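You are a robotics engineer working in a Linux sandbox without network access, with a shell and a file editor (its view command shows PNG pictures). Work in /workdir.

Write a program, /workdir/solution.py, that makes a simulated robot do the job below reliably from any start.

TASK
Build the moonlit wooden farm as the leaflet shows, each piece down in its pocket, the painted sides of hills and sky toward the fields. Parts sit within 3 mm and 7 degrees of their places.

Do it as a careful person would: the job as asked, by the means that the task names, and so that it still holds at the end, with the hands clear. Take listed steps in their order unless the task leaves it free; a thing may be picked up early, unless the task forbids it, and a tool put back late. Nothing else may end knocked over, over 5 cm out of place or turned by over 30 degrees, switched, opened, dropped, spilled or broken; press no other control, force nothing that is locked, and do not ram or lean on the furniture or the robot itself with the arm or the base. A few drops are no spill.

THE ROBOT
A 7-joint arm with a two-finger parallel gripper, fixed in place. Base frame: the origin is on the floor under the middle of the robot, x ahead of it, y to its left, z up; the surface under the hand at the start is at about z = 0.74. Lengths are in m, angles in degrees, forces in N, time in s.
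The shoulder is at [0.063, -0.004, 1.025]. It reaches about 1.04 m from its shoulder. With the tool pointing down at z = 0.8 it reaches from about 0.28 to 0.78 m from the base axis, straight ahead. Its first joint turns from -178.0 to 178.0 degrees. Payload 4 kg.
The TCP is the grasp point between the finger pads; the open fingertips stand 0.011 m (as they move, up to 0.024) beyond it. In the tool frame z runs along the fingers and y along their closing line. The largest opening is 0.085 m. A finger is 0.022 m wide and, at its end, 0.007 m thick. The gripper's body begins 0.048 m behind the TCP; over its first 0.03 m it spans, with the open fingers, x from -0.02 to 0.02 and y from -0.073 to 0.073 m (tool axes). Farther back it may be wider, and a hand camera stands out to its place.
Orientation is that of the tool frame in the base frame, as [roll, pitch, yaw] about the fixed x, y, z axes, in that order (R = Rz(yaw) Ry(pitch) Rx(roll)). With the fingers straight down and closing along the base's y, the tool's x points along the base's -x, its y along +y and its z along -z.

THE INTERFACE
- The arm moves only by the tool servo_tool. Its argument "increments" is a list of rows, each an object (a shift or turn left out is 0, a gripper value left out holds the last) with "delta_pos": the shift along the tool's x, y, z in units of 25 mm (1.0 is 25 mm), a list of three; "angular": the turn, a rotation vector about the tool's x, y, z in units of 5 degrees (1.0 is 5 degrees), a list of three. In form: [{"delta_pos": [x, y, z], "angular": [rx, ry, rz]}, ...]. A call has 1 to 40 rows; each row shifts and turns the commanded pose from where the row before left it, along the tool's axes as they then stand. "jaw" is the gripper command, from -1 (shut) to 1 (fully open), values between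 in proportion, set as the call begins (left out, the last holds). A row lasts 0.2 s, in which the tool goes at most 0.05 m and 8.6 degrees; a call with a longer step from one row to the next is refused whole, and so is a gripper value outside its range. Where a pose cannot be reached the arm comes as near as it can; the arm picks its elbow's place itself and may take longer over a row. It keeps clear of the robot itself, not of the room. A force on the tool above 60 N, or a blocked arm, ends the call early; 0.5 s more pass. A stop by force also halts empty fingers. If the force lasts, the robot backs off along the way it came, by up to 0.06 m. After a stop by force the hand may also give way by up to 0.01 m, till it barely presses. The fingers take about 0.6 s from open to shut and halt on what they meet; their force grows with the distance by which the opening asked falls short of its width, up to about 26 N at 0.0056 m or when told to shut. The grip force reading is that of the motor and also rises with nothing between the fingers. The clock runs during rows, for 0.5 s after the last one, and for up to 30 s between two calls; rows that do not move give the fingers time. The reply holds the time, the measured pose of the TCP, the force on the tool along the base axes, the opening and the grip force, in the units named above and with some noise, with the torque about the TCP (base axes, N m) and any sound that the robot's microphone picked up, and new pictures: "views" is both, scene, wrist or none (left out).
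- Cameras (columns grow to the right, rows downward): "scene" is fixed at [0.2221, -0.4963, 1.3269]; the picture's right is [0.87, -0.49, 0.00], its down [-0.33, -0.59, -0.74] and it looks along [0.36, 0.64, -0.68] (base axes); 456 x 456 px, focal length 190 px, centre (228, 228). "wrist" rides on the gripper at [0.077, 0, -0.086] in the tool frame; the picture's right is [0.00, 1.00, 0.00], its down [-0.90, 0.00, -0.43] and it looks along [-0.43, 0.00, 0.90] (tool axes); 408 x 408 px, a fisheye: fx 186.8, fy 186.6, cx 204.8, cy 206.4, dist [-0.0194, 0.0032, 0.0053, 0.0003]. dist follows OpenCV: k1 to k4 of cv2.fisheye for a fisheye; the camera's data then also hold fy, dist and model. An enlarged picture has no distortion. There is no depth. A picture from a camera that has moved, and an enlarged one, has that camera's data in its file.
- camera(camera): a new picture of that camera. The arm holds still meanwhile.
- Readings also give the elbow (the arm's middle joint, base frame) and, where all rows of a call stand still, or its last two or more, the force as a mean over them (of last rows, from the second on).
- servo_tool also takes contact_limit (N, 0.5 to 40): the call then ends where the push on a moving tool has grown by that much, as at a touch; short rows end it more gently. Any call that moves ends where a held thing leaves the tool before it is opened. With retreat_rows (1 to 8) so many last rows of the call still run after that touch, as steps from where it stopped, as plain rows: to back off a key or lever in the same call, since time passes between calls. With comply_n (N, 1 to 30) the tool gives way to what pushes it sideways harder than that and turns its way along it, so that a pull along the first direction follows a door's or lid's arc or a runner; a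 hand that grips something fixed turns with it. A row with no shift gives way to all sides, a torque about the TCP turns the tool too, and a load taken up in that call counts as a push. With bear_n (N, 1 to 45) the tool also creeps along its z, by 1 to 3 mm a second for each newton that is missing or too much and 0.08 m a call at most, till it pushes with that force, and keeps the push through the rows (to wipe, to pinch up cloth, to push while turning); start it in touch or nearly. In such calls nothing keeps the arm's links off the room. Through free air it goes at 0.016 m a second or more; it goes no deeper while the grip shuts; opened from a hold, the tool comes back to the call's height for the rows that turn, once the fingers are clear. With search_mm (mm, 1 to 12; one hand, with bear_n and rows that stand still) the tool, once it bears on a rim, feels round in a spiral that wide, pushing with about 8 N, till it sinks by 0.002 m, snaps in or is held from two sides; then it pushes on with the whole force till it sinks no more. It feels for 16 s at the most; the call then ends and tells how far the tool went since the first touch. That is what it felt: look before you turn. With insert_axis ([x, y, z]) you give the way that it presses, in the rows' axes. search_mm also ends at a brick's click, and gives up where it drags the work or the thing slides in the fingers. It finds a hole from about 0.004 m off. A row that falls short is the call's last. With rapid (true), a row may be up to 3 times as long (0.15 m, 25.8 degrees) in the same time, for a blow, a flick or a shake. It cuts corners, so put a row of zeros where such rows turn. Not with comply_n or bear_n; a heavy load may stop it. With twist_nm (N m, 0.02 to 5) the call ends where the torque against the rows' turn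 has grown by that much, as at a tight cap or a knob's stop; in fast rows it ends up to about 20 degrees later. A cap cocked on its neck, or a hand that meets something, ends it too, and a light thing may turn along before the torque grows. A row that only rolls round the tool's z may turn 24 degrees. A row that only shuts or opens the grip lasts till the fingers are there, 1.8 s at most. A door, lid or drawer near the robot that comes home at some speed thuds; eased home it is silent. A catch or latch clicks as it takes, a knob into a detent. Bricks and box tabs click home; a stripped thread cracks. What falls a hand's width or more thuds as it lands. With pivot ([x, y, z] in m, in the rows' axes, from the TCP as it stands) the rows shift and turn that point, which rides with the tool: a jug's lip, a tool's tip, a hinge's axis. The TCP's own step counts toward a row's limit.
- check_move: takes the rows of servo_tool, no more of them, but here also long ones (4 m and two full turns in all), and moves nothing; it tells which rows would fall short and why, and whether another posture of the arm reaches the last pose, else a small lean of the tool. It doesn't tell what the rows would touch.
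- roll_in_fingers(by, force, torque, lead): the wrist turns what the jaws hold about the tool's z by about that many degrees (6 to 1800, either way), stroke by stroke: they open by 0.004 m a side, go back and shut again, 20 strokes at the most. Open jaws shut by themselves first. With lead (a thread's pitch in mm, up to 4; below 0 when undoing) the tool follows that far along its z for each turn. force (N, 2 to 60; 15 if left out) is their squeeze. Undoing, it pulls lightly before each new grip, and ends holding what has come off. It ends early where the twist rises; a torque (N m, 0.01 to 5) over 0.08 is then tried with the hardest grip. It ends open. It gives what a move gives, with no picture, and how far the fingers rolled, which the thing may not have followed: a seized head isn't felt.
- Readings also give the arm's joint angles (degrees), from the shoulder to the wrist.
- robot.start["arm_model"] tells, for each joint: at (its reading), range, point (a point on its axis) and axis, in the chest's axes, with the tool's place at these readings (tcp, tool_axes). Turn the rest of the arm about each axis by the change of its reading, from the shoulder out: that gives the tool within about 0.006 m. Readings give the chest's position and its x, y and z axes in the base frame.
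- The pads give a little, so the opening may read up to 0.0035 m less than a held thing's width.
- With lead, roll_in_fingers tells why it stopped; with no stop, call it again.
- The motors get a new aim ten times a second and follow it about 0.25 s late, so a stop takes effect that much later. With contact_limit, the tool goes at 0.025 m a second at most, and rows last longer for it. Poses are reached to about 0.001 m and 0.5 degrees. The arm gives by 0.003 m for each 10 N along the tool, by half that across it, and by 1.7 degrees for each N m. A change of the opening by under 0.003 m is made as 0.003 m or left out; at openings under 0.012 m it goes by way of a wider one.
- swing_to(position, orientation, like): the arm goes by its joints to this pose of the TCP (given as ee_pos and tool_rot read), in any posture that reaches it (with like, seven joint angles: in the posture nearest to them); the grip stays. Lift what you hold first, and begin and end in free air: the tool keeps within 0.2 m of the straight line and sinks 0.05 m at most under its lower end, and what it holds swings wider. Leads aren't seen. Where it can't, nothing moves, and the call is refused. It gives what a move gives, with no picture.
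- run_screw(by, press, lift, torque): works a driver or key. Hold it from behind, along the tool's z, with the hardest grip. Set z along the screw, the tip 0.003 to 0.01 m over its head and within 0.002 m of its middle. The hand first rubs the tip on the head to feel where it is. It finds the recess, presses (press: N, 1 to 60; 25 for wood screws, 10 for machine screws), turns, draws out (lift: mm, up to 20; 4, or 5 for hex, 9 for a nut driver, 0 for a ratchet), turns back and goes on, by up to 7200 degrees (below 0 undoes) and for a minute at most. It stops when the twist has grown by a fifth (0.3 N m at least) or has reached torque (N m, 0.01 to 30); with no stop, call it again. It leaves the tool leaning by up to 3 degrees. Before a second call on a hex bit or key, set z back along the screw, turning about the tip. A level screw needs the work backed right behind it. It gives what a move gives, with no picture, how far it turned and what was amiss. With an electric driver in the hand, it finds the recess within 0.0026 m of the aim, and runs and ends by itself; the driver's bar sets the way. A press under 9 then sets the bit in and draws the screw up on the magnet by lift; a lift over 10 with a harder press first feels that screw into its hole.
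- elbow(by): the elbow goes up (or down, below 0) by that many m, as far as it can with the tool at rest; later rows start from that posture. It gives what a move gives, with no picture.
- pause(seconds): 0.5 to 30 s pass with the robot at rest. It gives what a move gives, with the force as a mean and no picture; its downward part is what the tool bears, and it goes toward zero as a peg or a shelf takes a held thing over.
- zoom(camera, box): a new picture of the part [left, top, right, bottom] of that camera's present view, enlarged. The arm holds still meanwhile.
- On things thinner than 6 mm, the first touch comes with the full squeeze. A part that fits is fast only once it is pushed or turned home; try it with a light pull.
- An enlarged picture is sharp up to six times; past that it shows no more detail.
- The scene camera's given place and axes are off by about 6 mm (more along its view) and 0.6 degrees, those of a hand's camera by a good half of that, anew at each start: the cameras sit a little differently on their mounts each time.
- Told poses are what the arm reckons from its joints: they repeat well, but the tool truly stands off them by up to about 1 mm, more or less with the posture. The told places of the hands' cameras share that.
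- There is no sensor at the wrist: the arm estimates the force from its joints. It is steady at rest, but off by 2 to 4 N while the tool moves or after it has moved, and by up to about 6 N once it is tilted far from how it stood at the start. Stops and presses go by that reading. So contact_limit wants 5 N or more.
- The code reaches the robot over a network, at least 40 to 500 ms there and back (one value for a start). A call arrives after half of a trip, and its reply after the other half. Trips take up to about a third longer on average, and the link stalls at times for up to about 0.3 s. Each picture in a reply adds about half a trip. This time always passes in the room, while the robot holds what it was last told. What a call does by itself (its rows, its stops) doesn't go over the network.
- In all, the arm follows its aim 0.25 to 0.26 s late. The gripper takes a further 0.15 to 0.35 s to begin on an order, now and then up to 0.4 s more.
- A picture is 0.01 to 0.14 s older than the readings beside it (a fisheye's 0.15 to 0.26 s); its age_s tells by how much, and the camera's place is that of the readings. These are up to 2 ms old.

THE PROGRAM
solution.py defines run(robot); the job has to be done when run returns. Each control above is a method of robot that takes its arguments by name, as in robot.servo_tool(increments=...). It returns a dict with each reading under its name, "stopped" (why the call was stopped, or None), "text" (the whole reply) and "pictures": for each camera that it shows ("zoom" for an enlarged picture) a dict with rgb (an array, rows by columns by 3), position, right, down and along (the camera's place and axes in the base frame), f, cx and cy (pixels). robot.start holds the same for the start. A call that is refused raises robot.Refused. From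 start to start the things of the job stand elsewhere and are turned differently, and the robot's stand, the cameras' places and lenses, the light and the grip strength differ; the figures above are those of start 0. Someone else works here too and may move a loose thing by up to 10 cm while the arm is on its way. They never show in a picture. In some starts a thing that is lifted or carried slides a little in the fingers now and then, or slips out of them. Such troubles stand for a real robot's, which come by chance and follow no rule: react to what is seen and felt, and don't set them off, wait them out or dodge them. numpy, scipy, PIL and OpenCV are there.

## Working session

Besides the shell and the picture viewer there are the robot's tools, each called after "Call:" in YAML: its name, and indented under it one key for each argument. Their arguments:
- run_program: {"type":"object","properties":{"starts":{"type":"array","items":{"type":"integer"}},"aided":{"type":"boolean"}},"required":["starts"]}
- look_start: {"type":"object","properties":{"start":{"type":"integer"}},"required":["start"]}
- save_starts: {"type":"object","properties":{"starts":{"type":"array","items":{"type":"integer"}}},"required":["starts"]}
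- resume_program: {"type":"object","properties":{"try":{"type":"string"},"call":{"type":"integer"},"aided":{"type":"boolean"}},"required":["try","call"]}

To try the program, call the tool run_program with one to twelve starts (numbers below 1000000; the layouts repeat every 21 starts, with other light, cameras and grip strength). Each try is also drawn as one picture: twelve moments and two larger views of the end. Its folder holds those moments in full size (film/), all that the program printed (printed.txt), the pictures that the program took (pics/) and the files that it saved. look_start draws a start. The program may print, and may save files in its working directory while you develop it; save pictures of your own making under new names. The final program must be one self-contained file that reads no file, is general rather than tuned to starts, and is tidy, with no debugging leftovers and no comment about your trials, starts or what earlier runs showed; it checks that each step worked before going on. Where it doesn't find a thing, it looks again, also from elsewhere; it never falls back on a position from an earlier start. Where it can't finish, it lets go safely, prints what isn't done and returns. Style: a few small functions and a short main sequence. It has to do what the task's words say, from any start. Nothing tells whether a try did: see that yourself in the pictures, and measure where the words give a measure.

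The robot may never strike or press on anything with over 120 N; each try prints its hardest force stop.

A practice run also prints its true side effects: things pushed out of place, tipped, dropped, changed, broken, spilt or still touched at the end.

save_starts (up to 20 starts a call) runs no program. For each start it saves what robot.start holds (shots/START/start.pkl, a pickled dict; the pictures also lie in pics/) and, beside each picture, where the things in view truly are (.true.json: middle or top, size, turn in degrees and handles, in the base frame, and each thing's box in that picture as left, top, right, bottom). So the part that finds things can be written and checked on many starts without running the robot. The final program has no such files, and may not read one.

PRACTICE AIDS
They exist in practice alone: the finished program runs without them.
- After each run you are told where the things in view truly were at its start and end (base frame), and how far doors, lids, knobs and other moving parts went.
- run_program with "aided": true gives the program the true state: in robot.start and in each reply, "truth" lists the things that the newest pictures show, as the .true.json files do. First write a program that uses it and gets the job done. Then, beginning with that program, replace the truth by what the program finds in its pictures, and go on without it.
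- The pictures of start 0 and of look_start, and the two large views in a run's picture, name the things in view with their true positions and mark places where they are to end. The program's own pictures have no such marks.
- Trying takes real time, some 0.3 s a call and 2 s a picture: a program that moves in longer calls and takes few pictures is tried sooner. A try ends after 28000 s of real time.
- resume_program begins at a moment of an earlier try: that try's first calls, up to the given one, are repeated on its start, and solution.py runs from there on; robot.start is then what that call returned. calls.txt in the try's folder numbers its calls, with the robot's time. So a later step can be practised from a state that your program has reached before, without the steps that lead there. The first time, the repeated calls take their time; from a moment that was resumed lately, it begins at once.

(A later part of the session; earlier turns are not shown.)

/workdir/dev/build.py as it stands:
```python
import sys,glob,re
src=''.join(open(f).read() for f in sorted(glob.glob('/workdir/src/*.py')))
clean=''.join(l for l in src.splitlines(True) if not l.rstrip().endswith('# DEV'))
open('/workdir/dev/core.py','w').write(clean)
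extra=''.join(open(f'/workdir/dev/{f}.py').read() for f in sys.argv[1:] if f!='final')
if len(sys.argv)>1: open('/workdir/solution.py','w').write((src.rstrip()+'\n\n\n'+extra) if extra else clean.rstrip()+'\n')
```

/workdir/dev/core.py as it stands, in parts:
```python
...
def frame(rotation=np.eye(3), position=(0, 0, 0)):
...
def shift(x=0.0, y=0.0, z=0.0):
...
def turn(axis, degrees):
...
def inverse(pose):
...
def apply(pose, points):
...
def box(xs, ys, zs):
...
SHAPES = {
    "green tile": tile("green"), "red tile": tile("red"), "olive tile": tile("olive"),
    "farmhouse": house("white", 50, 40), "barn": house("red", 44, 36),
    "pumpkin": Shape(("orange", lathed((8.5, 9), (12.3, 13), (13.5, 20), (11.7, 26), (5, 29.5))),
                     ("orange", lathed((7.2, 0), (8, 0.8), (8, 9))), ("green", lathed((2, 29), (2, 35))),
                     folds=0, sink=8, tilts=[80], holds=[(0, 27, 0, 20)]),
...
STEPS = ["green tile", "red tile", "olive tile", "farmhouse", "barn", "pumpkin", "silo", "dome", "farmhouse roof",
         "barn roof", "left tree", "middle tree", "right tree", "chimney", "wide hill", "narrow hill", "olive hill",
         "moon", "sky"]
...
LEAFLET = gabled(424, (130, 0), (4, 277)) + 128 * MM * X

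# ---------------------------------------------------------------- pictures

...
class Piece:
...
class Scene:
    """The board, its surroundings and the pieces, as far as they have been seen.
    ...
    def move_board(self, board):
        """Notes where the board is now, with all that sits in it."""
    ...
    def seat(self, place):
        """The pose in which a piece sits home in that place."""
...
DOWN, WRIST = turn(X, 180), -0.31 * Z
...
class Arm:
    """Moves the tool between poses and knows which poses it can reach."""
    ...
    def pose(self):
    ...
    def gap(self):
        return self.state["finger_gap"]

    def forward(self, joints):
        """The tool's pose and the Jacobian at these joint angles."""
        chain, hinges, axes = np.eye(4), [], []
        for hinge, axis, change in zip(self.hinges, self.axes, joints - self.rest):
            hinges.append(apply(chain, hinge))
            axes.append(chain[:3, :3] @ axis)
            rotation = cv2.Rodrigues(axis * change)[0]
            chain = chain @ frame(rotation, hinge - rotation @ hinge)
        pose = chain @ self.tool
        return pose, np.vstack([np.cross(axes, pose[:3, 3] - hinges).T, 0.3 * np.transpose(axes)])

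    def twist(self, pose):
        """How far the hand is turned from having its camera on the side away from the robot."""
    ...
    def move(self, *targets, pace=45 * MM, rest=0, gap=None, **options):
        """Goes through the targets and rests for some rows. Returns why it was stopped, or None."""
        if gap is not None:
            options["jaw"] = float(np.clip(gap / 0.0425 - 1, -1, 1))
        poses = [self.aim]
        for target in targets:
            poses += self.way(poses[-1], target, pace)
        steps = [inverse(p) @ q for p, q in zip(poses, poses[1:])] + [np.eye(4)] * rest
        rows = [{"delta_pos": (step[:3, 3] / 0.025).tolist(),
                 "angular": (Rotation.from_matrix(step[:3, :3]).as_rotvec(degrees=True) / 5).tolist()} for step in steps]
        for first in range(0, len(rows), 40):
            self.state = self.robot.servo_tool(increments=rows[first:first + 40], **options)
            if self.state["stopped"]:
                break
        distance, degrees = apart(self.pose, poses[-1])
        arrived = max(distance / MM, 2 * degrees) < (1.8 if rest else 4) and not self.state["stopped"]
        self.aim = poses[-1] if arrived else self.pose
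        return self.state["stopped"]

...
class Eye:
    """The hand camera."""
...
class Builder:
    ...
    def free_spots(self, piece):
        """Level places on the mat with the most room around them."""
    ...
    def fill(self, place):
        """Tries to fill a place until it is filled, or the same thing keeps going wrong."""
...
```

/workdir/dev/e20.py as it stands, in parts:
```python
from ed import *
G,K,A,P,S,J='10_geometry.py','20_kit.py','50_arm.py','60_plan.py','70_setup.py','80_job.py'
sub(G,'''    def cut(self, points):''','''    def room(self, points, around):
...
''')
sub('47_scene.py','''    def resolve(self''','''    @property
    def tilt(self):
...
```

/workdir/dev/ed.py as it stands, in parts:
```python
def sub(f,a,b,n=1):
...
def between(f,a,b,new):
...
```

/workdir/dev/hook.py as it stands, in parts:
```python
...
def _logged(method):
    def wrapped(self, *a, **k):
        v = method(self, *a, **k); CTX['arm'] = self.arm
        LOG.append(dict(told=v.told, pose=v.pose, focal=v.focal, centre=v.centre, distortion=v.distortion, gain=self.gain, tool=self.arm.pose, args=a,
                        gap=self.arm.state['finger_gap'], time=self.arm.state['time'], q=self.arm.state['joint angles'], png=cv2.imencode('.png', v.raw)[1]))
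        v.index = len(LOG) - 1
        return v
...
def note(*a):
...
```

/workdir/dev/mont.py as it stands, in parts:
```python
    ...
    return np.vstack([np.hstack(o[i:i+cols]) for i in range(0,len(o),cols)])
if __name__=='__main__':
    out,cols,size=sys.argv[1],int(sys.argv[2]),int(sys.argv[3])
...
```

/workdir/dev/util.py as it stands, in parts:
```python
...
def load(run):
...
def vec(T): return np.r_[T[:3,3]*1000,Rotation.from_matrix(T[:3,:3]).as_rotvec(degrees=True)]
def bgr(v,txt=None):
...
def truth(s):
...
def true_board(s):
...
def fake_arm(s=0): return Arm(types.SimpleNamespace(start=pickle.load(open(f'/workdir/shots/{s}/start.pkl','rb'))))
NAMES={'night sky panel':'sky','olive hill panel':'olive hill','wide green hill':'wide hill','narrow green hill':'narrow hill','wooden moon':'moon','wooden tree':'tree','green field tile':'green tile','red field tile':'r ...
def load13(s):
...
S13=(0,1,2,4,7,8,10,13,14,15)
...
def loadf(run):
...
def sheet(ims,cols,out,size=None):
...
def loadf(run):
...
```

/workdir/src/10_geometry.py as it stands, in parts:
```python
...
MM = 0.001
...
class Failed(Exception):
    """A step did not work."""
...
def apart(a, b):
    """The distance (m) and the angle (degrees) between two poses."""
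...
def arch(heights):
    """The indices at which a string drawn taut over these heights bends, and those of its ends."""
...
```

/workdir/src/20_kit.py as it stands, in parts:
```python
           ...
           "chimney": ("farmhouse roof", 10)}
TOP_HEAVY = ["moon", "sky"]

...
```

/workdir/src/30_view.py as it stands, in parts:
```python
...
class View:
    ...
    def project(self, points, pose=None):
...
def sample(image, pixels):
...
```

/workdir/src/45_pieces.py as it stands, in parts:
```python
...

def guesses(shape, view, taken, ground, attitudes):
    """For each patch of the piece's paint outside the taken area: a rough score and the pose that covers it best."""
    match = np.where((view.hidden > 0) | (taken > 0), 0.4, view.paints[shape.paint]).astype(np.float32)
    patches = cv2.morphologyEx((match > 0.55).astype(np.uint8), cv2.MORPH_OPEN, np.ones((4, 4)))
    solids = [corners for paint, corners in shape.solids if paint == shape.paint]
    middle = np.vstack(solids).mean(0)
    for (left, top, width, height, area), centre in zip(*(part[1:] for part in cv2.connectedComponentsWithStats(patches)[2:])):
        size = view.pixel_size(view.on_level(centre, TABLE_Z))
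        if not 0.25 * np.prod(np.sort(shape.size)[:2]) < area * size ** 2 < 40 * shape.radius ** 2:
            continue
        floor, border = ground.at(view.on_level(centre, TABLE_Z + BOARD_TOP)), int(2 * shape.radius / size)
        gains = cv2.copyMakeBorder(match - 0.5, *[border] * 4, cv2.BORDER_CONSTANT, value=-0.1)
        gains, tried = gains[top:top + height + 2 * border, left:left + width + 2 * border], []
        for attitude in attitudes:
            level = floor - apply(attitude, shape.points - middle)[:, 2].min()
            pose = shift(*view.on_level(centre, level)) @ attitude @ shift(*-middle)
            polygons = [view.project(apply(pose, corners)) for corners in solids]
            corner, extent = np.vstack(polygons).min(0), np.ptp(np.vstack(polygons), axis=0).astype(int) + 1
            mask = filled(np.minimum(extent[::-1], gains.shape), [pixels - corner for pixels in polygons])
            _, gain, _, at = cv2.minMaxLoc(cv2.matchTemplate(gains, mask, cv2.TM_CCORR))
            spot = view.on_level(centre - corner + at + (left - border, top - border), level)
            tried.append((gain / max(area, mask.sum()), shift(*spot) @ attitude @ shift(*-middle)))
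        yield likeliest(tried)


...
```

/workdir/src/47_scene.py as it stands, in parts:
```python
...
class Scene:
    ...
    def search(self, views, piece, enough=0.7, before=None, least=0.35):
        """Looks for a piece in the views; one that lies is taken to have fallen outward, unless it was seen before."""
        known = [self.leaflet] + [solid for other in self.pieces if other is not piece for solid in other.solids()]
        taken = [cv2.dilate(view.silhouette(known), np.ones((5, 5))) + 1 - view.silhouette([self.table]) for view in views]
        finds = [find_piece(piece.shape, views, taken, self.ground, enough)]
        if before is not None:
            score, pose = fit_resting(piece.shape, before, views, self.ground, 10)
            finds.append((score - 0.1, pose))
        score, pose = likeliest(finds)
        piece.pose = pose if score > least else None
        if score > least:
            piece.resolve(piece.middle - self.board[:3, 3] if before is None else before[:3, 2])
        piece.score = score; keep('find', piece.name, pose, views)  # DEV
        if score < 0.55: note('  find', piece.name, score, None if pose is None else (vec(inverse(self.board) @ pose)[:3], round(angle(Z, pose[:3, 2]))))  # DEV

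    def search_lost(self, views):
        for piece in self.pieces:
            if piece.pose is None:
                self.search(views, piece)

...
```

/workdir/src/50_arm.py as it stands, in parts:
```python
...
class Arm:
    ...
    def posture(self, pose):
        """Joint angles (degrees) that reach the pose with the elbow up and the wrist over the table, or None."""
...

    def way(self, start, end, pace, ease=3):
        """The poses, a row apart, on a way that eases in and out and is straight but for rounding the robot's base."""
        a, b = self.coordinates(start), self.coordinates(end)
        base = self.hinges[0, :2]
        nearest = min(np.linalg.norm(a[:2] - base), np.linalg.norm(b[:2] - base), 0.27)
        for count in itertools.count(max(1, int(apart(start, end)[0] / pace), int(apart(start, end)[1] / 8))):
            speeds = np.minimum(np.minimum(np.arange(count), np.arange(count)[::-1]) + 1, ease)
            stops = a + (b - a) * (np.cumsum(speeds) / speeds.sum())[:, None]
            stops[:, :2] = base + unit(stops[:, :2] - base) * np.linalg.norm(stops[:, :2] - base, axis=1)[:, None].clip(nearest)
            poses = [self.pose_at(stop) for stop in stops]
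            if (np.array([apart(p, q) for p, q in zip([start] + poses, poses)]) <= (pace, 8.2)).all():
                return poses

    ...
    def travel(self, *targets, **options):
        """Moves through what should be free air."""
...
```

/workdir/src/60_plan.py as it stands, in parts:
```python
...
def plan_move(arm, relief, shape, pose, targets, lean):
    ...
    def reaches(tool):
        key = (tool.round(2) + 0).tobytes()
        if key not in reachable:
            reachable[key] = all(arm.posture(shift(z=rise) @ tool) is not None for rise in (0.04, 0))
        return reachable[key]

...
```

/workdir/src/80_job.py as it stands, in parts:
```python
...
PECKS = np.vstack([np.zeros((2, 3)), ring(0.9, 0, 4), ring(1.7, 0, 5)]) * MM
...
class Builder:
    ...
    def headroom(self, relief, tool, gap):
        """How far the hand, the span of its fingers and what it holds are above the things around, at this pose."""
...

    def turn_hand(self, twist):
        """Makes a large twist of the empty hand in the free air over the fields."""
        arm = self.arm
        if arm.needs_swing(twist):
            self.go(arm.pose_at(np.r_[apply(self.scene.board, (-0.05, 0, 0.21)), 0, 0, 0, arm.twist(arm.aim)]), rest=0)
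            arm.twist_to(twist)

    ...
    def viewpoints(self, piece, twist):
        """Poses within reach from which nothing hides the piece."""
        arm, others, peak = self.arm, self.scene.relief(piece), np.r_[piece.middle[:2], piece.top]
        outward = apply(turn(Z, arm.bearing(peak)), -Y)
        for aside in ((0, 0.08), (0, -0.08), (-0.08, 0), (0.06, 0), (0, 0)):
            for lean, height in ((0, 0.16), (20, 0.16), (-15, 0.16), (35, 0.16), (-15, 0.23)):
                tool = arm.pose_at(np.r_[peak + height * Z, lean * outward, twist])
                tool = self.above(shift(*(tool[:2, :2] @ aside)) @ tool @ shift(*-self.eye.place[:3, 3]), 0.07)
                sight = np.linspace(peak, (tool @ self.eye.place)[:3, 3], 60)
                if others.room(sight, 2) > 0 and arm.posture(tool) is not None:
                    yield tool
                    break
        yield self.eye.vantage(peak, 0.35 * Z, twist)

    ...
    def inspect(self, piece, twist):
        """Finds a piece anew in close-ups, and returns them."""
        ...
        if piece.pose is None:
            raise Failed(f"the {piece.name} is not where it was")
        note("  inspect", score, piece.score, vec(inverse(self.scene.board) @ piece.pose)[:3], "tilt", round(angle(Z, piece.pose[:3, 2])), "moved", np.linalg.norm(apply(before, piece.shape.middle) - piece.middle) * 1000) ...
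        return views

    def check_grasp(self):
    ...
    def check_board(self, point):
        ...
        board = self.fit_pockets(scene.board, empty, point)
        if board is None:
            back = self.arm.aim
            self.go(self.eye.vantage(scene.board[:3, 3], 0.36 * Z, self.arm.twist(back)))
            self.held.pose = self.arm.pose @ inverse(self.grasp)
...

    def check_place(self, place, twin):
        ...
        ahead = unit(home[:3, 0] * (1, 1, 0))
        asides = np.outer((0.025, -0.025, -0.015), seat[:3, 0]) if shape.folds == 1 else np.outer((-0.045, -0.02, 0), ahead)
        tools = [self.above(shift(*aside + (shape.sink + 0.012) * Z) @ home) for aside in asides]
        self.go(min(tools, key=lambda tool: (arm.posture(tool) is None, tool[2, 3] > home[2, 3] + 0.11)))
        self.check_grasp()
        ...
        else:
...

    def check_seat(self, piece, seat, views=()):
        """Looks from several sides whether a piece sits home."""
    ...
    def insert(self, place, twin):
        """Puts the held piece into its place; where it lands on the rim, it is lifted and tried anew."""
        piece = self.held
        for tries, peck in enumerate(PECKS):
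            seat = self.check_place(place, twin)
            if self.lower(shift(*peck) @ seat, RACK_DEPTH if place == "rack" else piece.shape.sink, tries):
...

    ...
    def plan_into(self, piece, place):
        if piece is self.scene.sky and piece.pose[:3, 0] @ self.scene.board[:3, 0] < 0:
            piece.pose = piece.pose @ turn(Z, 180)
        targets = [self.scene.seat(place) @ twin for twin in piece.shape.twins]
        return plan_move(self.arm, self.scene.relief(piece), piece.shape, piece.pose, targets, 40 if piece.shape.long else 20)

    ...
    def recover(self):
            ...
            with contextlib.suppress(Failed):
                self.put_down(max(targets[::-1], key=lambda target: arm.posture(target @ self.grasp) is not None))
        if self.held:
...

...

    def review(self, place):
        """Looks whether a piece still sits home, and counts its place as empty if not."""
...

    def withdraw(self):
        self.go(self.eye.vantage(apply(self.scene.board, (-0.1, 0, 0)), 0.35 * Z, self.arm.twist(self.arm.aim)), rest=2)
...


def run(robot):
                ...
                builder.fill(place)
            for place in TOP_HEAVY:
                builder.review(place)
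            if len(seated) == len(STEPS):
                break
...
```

View /workdir/runs/020_start27/film.png

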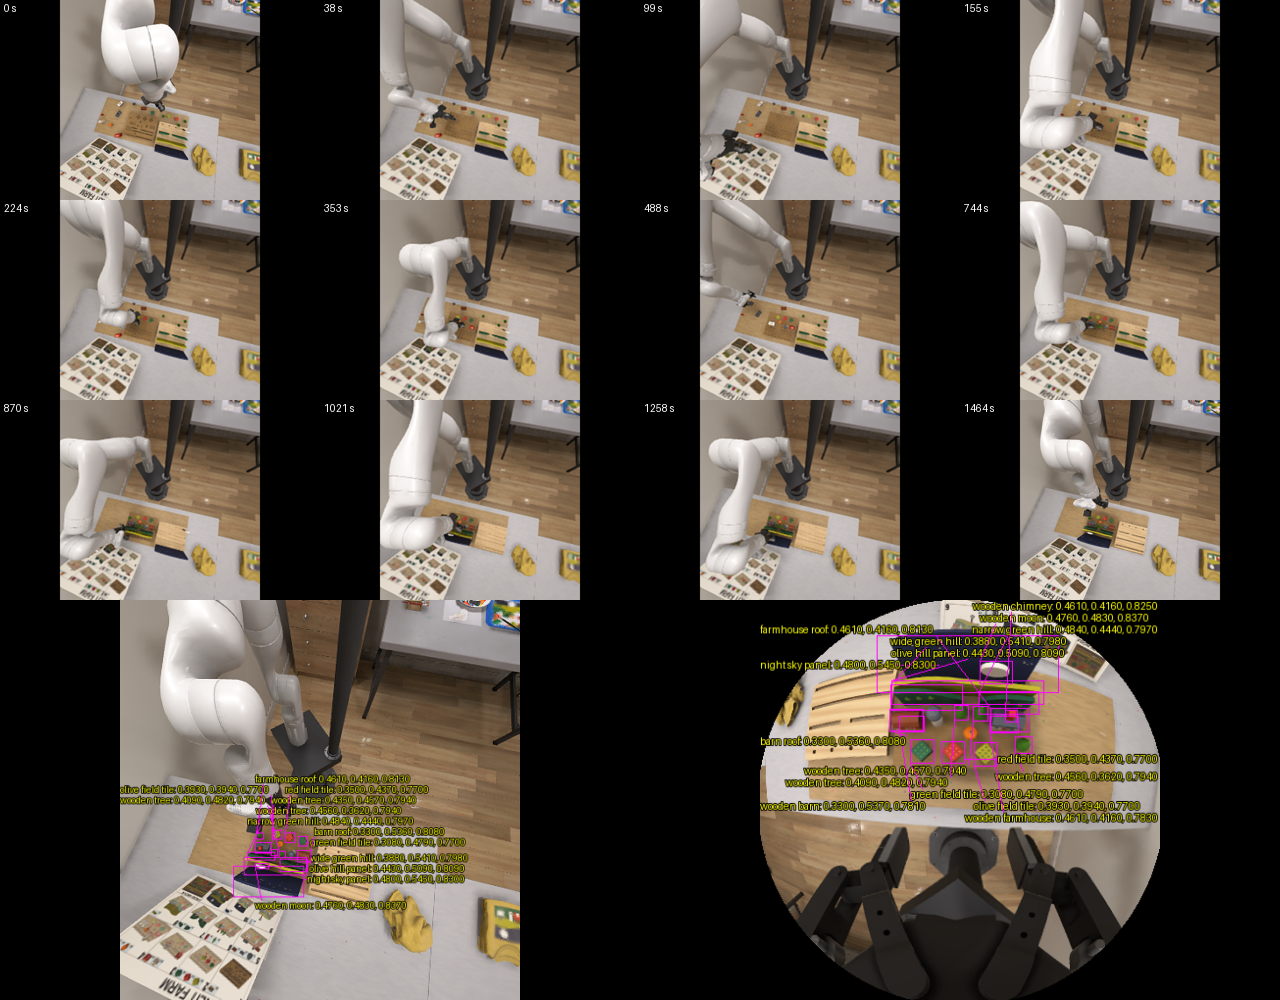

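```bash
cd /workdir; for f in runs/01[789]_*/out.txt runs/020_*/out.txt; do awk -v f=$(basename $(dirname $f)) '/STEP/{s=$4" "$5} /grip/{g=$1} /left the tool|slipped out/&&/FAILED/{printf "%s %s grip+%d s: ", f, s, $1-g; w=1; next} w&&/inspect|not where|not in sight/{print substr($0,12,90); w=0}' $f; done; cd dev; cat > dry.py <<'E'
"""Kinematic dry run with ideal perception: reports rows that are out of reach."""
from util import *
import core,traceback
class Robot:
    class Refused(Exception): pass
    def __init__(s,k):
        s.start=pickle.load(open(f'/workdir/shots/{k}/start.pkl','rb'));s.st={a:b for a,b in s.start.items() if a!='pictures'};s.st.update(stopped=None,text='')
        s.arm=Arm(s);s.pose=s.arm.pose;s.rows=0;s.width=0;s.bad=[];s.tag=''
    def reply(s):
        s.st=dict(s.st,ee_pos=s.pose[:3,3].copy(),tool_rot=Rotation.from_matrix(s.pose[:3,:3]).as_euler('xyz',degrees=True))
        s.st['joint angles']=[0,0,0,0,0,0,s.arm.twist(s.pose)];return s.st
    def servo_tool(s,increments,jaw=None,**k):
        worst=0
        for r in increments:
            s.pose=s.pose@shift(*np.array(r['delta_pos'])*.025)@turn(r['angular'],5);s.rows+=1
            worst=max(worst,np.linalg.norm(apply(s.pose,WRIST)-s.arm.hinges[1]))
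        if worst>REACH: s.bad.append((s.tag,[f.name for f in traceback.extract_stack()[:-3] if f.name not in('go','<module>','main','fill','advance','bring')][-2:],round((worst-REACH)*1000)))
        if jaw is not None: s.st['finger_gap']=s.width if jaw==-1 else .0425*(jaw+1)
        return s.reply()
    def swing_to(s,position,orientation,like):
        s.pose=frame(Rotation.from_euler('xyz',orientation,degrees=True).as_matrix(),position);return s.reply()
REACH=.733
def ideal(k):
    robot=Robot(k);b=Builder.__new__(Builder);b.arm=Arm(robot);b.eye=Eye(b.arm);b.held=None
    B=b.arm.board=true_board(k);sc=b.scene=Scene.__new__(Scene);sc.board=B;sc.seated={}
    sc.mat=apply(B,box((-180,148),(-408,408),(-29,-20.3)));sc.leaflet=apply(B@shift(.205,-.14,-.029)@turn(Z,-7),LEAFLET)
    sc.rack=B@shift(.028,.28,-.0063);sc.pieces=[Piece(n) for n in sorted([*SHAPES,'tree','tree'],key=lambda n:-SHAPES[n].radius)];sc.sky=sc.pieces[0];sc.move_board(B)
    for x in truth(k):
        if x['name'] not in NAMES: continue
        p=[p for p in sc.pieces if p.name==NAMES[x['name']] and p.pose is None][0]
        if x['tilt']<30:
            p.pose=shift(*x['centre'])@turn(Z,x['yaw']+90)@shift(*-p.shape.middle)
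    for p in sc.pieces:
        if p.pose is None: p.pose=next(b.free_spots(p))
    b.close_ups=lambda p:[types.SimpleNamespace(hidden=0,silhouette=lambda s:0)]
    b.fit_pockets=lambda plank,*a:plank
    sc.search=lambda *a:None
    pick=b.pick
    def pk(p,plan,v): robot.width=plan.width;robot.tag=p.name;pick(p,plan,v)
    b.pick=pk
    return b,robot
core.fit_piece=lambda shape,pose,*a:pose
core.likeness=lambda *a:.9
core.fit_resting=lambda shape,pose,*a:(.9,pose)
def main(k):
    b,robot=ideal(k);t=time.time();n=Counter();adv=b.advance
    def ad(place):
        n[place]+=1
        try: adv(place)
        except Failed as e: print('   ',e);raise
    b.advance=ad
    for place in STEPS: robot.tag=place;b.fill(place)
    print(k,'rows',robot.rows,'%.0fs'%(time.time()-t),{a:c for a,c in n.items() if c>1},'missing',[p for p in STEPS if p not in b.scene.seated],*robot.bad,flush=True)
if __name__=='__main__':
    for k in sys.argv[1:]: main(int(k))
E
python3 - <<'E'
from util import *
a=fake_arm(6)
for q in ([27.8, 69.2, -29.4, 2.7, -14.0, 114.0, 89.6],[83.9, 62.2, -12.1, 1.5, 11.7, 101.1, 0.0],[0,60,0,14,0,100,0]):
    p=a.forward(np.radians(q))[0];print(np.linalg.norm(apply(p,WRIST)-a.hinges[1]).round(4),vec(inverse(true_board(6))@p)[:3])
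E
OMP_NUM_THREADS=1 timeout 500 python3 dry.py 6 17 14
```

```text
018_start0 olive hill grip+3 s:   inspect 0.90 0.90 [74.8 31.3  0.1] tilt 0 moved 0.54
018_start13 olive hill grip+1 s:   inspect 0.84 0.80 [ 61.9 286.  -11.3] tilt 2 moved 1.34
018_start5 narrow hill grip+2 s:   inspect 0.82 0.76 [  7.1 204.7 -10.3] tilt 7 moved 0.52
018_start5 sky  grip+2 s:   inspect 0.92 0.89 [121.  275.6 -13.1] tilt 3 moved 0.22
019_start14 farmhouse roof grip+4 s:   inspect 0.94 0.94 [-110.9 -250.1  -19.6] tilt 0 moved 0.71
019_start14 barn roof grip+5 s:   inspect 0.93 0.93 [  -9.  -273.5  -19.6] tilt 0 moved 0.53
019_start14 olive hill grip+2 s:   inspect 0.79 0.76 [ 61.5 282.9 -10.6] tilt 2 moved 0.68
019_start16 barn  grip+5 s:   inspect 0.91 0.91 [15.  75.6  0.4] tilt 0 moved 0.15
019_start16 silo  grip+4 s:   inspect 0.90 0.90 [   2.4 -185.2  -19.9] tilt 0 moved 0.96
020_start38 right tree grip+7 s:   inspect 0.83 0.73 [200.4 218.9 -17.2] tilt 86 moved 0.20
0.7395 [ 78.12 -85.67 274.57]
0.7394 [-14.41 376.01 295.32]
0.7326 [ -87.77 -581.65  245.12]
6 rows 2231 16s {} missing [] ('moon', ['pk', 'pick'], 4) ('moon', ['pk', 'pick'], 1) ('sky', ['insert', 'lower'], 18)
17 rows 2239 14s {} missing []
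14 rows 2251 16s {} missing [] ('tree', ['pk', 'pick'], 21) ('tree', ['pk', 'pick'], 5) ('tree', ['pk', 'pick'], 3)
```

```bash
cd /workdir/dev; cat > e24.py <<'E'
from ed import *
G,K,A,P,S,J='10_geometry.py','20_kit.py','50_arm.py','60_plan.py','70_setup.py','80_job.py'
between(J,'    def go(','    def turn_hand(','''    def route(self, relief, start, end, gap):
        """The corners of an arch between two poses that is no higher than what is in the way demands."""
        first, last = (frame(pose[:3, :3], (*pose[:2, 3], 0)) for pose in (start, end))
        way = [first] + self.arm.way(first, last, 10 * MM, ease=1)
        heights = maximum_filter1d([0.012 - self.headroom(relief, pose, gap) for pose in way], 5)
        heights[[0, -1]] = np.maximum(heights[[0, -1]], (start[2, 3], end[2, 3]))
        return [shift(z=heights[index]) @ way[index] for index in arch(heights)]

    def find_route(self, target, gap):
        """The direct route to the target or, if that rises out of reach, one round by the left or right."""
        arm, relief = self.arm, self.scene.relief(self.held)
        direct = self.route(relief, arm.aim, target, gap)
        if arm.reaches(*direct) or not arm.reaches(arm.aim, target):
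            return direct
        for aside, pose in itertools.product((-0.07, 0.07, -0.14, 0.14, -0.21, 0.21), (arm.aim, target)):
            detour = self.route(relief, arm.aim, shift(*aside * self.scene.board[:3, 1]) @ pose, gap)
            detour += self.route(relief, detour[-1], target, gap)
            if arm.reaches(*detour[1:-1]):
                note("  DETOUR", aside)  # DEV
                return detour
        return direct

    def go(self, target, gap=None, rest=3):
        arm = self.arm
        first, *corners = self.find_route(target, max(gap or 0, arm.gap))
        if first[2, 3] > arm.aim[2, 3] + 2 * MM:
            arm.travel(first, pace=25 * MM)
        if corners[-1][2, 3] > target[2, 3]:
            corners.append(target)
        arm.travel(*corners, rest=rest, gap=gap)

''')
sub(A,'''    def way(self''','''    def reaches(self, *poses):
        return all(self.posture(pose) is not None for pose in poses)

    def way(self''')
sub(P,'all(arm.posture(shift(z=rise) @ tool) is not None for rise in (0.04, 0))','arm.reaches(shift(z=0.04) @ tool, tool)')
sub(J,'arm.posture(tool) is not None:','arm.reaches(tool):')
sub(J,'arm.posture(tool) is None,','not arm.reaches(tool),')
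sub(J,'arm.posture(target @ self.grasp) is not None','arm.reaches(target @ self.grasp)')
sub(J,'np.outer((0.025, -0.025, -0.015), seat[:3, 0])','np.outer((0.025, -0.025, 0.017, -0.015), seat[:3, 0])')
sub(J,'''        if board is None:
            raise Failed("the board is not in sight")
        scene.move_board(board)''','''        if board is None and len(empty) > 2:
            raise Failed("the board is not in sight")
        scene.move_board(scene.board if board is None else board)''')
sub(J,'targets, 40 if piece.shape.long else 20)','targets, 20 if piece.shape.small else 40)')
sub(J,'''        piece = self.held
        for tries, peck in enumerate(PECKS):''','''        piece = self.held
        taken_aslant = piece.shape.small and self.origin[2, 2] < 0.99
        for tries, peck in enumerate(PECKS[:4] if taken_aslant else PECKS):''')
between(J,'    def review(','    def withdraw(','''    def review(self):
        """Looks whether the pieces that tip easily still sit home; from one that doesn't, the steps are undone."""
        seated = self.scene.seated
        for index, place in enumerate(TOP_HEAVY):
            try:
                if place in seated:
                    self.check_seat(seated[place], seated[place].pose)
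            except Failed:
                note("  FAILED review", place)  # DEV
                for undone in TOP_HEAVY[index:]:
                    seated.pop(undone, None)

''')
sub(J,'''            for place in TOP_HEAVY:
                builder.review(place)
''','''            builder.review()
''')
sub(K,'TOP_HEAVY = ["moon", "sky"]','TOP_HEAVY = ["olive hill", "moon", "sky"]')
E
python3 e24.py; python3 build.py hook; (OMP_NUM_THREADS=1 timeout 560 python3 dry.py 0 1 2 3 4 5 6 7 8 9 10 > /tmp/d1 2>&1 &  OMP_NUM_THREADS=1 timeout 560 python3 dry.py 11 12 13 14 15 16 17 18 19 20 > /tmp/d2 2>&1; wait); cat /tmp/d1 /tmp/d2 | cut -c1-330
```

```text
0 rows 2220 15s {} missing []
1 rows 2848 43s {'green tile': 2, 'red tile': 2, 'right tree': 2, 'chimney': 2} missing []
2 rows 2284 15s {} missing []
3 rows 2237 16s {} missing [] ('tree', ['pk', 'pick'], 4)
4 rows 2210 15s {} missing []
5 rows 2218 15s {} missing []
6 rows 2226 17s {} missing [] ('moon', ['pk', 'pick'], 4) ('moon', ['pk', 'pick'], 1) ('sky', ['insert', 'check_place'], 1)
7 rows 2333 15s {'barn roof': 2} missing []
8 rows 2551 27s {'right tree': 2, 'chimney': 2} missing []
9 rows 2539 32s {'right tree': 2, 'chimney': 2} missing []
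10 rows 2555 29s {'right tree': 2, 'chimney': 2} missing []
11 rows 2525 35s {'right tree': 2, 'chimney': 2} missing []
12 rows 2528 24s {'green tile': 2, 'red tile': 2} missing []
13 rows 2238 15s {} missing []
14 rows 2251 17s {} missing [] ('tree', ['pk', 'pick'], 21) ('tree', ['pk', 'pick'], 5) ('tree', ['pk', 'pick'], 3)
15 rows 2217 15s {} missing []
16 rows 2636 27s {'green tile': 2, 'red tile': 2, 'olive tile': 2} missing [] ('sky', ['insert', 'release'], 1)
17 rows 2239 14s {} missing []
18 rows 2226 13s {} missing []
19 rows 2239 14s {} missing []
20 rows 2559 29s {'right tree': 2, 'chimney': 2} missing []
```

```bash
cd /workdir/dev; cat > e25.py <<'E'
from ed import *
G,K,A,P,S,J='10_geometry.py','20_kit.py','50_arm.py','60_plan.py','70_setup.py','80_job.py'
sub(J,'''        direct = self.route(relief, arm.aim, target, gap)
        if arm.reaches(*direct) or not arm.reaches(arm.aim, target):
''','''
        def in_reach(route):
            return arm.reaches(*(pose for pose in route if min(apart(pose, arm.aim)[0], apart(pose, target)[0]) > 5 * MM))

        direct = self.route(relief, arm.aim, target, gap)
        if in_reach(direct):
''')
sub(J,'if arm.reaches(*detour[1:-1]):','if in_reach(detour):')
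sub(P,'shift(z=0.04) @ tool','shift(z=0.07 if shape.small else 0.04) @ tool')
E
python3 e25.py; python3 build.py hook; (OMP_NUM_THREADS=1 timeout 560 python3 dry.py 0 1 3 6 8 9 > /tmp/d1 2>&1 &  OMP_NUM_THREADS=1 timeout 560 python3 dry.py 14 16 17 10 7 > /tmp/d2 2>&1; wait); cat /tmp/d1 /tmp/d2 | cut -c1-330
cat > t33.py <<'E'
from util import *
ims=[]
for r in ('017_start3','017_start1'):
    V,d=loadf(r)
    for tag,name,pose,idx in d['keep']:
        if name=='sky' and tag=='inspect':
            ims+=[bgr(V[i],i) for i in idx];break
sheet(ims,4,'/tmp/a.png',400)
E
python3 t33.py
```

```text
0 rows 2220 16s {} missing []
1 rows 2848 45s {'green tile': 2, 'red tile': 2, 'right tree': 2, 'chimney': 2} missing []
3 rows 2234 16s {} missing []
6 rows 2226 17s {} missing [] ('moon', ['pk', 'pick'], 4) ('moon', ['pk', 'pick'], 1) ('sky', ['insert', 'check_place'], 1)
8 rows 2551 28s {'right tree': 2, 'chimney': 2} missing []
9 rows 2539 33s {'right tree': 2, 'chimney': 2} missing []
14 rows 2253 18s {} missing [] ('tree', ['pk', 'pick'], 9)
16 rows 2627 28s {'green tile': 2, 'red tile': 2, 'olive tile': 2} missing [] ('sky', ['insert', 'release'], 1)
17 rows 2239 14s {} missing []
10 rows 2555 29s {'right tree': 2, 'chimney': 2} missing []
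7 rows 2333 15s {'barn roof': 2} missing []
```

View /tmp/a.png

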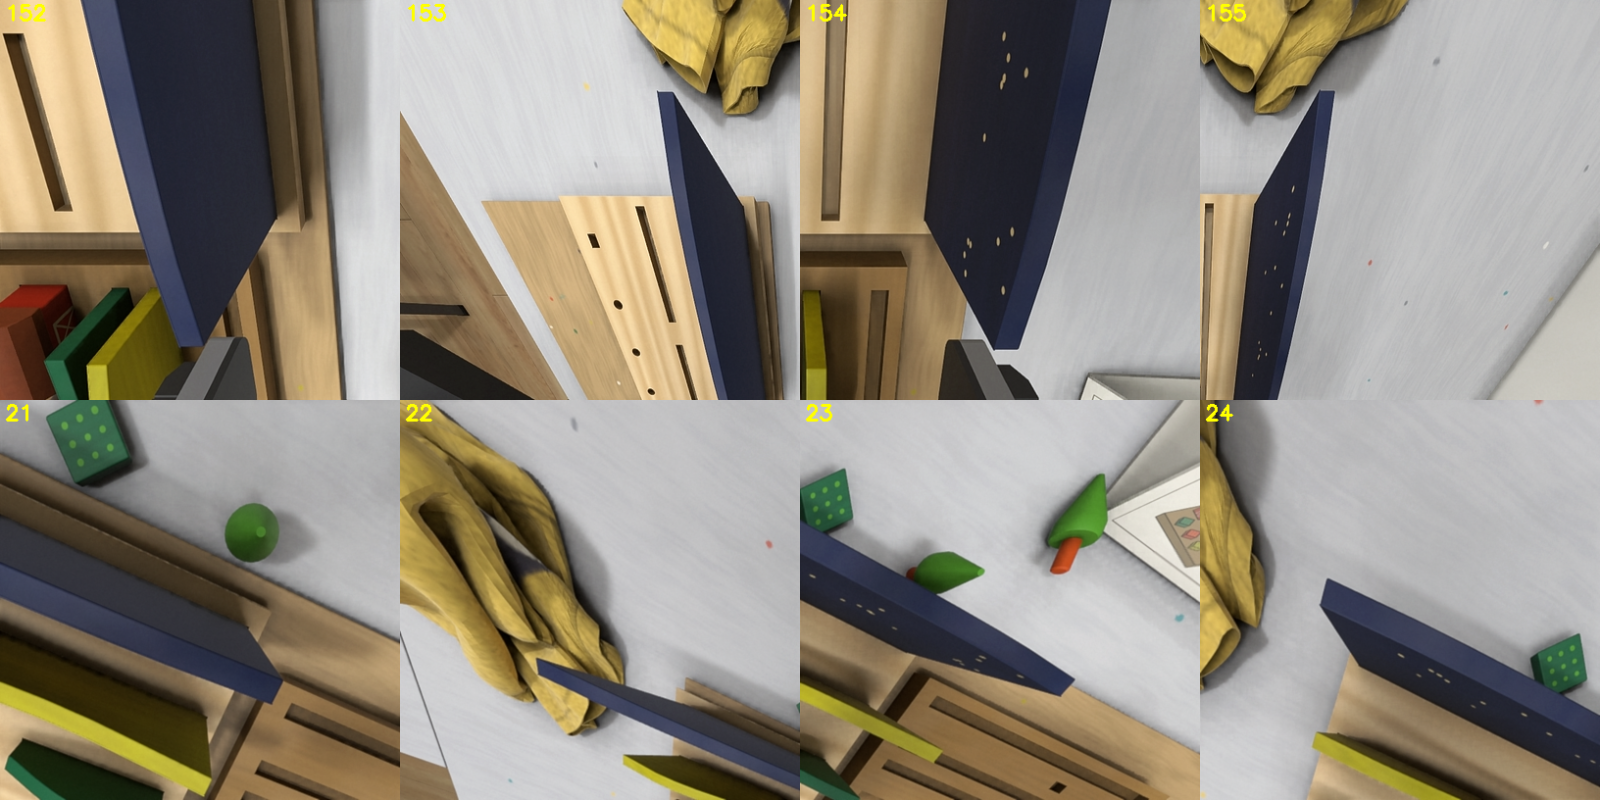

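```bash
cd /workdir/dev; cat > e26.py <<'E'
from ed import *
G,K,A,P,S,J='10_geometry.py','20_kit.py','50_arm.py','60_plan.py','70_setup.py','80_job.py'
sub('45_pieces.py','''def guesses(''','''def stars(pose, views):
    """The area (mm2) of the bright specks that the views show on the front of a sky in this pose."""
    face = apply(pose, np.stack(np.meshgrid(-4.5, range(-105, 105), range(50, 122)), -1)[:, 0] * MM)
    area = 0
    for view in views:
        if apply(inverse(pose), view.pose[:3, 3])[0] < -0.02:
            pixels = view.project(face)
            specks = cv2.morphologyEx(sample(view.rgb, pixels)[..., 0], cv2.MORPH_TOPHAT, np.ones((15, 15))) > 30
            area += np.sum(specks & (cv2.blur(sample(view.paints["navy"], pixels), (21, 21)) > 0.7))
    return area


def guesses(''')
sub('47_scene.py','''    def search_lost(''','''    def face_sky(self, views):
        """Takes the side with the stars for the sky's front or, where none show, the side toward the fields."""
        sides = (self.sky.pose, self.sky.pose @ turn(Z, 180))
        note("  stars", *[stars(pose, views) for pose in sides])  # DEV
        self.sky.pose = max(sides, key=lambda pose: stars(pose, views) + 25 * pose[:3, 0] @ self.board[:3, 0])

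    def search_lost(''')
sub('47_scene.py','''else before[:3, 2])
''','''else before[:3, 2])
            if piece is self.sky:
                self.face_sky(views)
''')
sub(J,'''        if piece is self.scene.sky and piece.pose[:3, 0] @ self.scene.board[:3, 0] < 0:
            piece.pose = piece.pose @ turn(Z, 180)
''','')
sub(J,'''            raise Failed(f"the {piece.name} is not where it was")
''','''            raise Failed(f"the {piece.name} is not where it was")
        if piece is self.scene.sky:
            self.scene.face_sky(views)
''')
E
python3 e26.py; python3 - <<'E'
s=open('hook.py').read()
s=s.replace("png=cv2.imencode('.png', v.raw)[1]","png=cv2.imencode('.jpg', v.raw, [cv2.IMWRITE_JPEG_QUALITY, 95, cv2.IMWRITE_JPEG_SAMPLING_FACTOR, cv2.IMWRITE_JPEG_SAMPLING_FACTOR_444])[1]")
open('hook.py','w').write(s)
E
python3 build.py hook; cat > t33.py <<'E'
from util import *
for r in ('017_start3','017_start1'):
    V,d=loadf(r)
    for tag,name,pose,idx in d['keep']:
        if name=='sky' and tag in('inspect','find') and pose is not None: print(r,tag,[stars(pose@turn(Z,a),V[idx]) for a in(0,180)],round(pose[:3,0]@true_board(int(r[-1]))[:3,0]))
print(len(cv2.imencode('.jpg', V[40].raw, [cv2.IMWRITE_JPEG_QUALITY, 95, cv2.IMWRITE_JPEG_SAMPLING_FACTOR, cv2.IMWRITE_JPEG_SAMPLING_FACTOR_444])[1]))
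for s in S13:
    V,B,M=load13(s);print(s,[stars(B@shift(.118,.28,-.016)@turn(Z,a),V[10:18]) for a in(0,180)])
E
OMP_NUM_THREADS=1 python3 t33.py
```

```text
017_start3 find [np.int64(0), np.int64(23)] -1
017_start3 find [np.int64(61), np.int64(0)] 1
017_start3 inspect [np.int64(326), np.int64(0)] 1
017_start1 find [np.int64(19), np.int64(0)] 1
017_start1 find [np.int64(17), np.int64(0)] 1
017_start1 inspect [np.int64(341), np.int64(0)] 1
017_start1 inspect [0, 0] 1
017_start1 inspect [0, 0] 1
017_start1 find [np.int64(0), 0] 0
017_start1 inspect [0, np.int64(0)] 0
017_start1 inspect [0, np.int64(0)] 0
017_start1 inspect [0, np.int64(0)] 0
017_start1 inspect [0, np.int64(0)] 0
017_start1 inspect [0, np.int64(0)] 0
017_start1 inspect [0, np.int64(0)] 0
017_start1 find [0, np.int64(0)] 0
017_start1 find [np.int64(39), 0] 0
017_start1 inspect [np.int64(0), 0] 0
017_start1 inspect [0, np.int64(0)] 0
017_start1 find [np.int64(0), 0] 0
017_start1 inspect [0, np.int64(0)] 0
017_start1 inspect [0, np.int64(0)] 0
017_start1 inspect [0, np.int64(0)] 0
017_start1 inspect [0, np.int64(0)] 0
017_start1 inspect [0, np.int64(0)] 0
53113
0 [np.int64(14), np.int64(0)]
1 [np.int64(29), np.int64(0)]
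2 [np.int64(20), np.int64(0)]
4 [np.int64(55), np.int64(0)]
7 [np.int64(0), np.int64(0)]
8 [np.int64(10), np.int64(0)]
10 [np.int64(28), np.int64(0)]
13 [np.int64(38), np.int64(0)]
14 [np.int64(22), np.int64(0)]
15 [np.int64(13), np.int64(0)]
```

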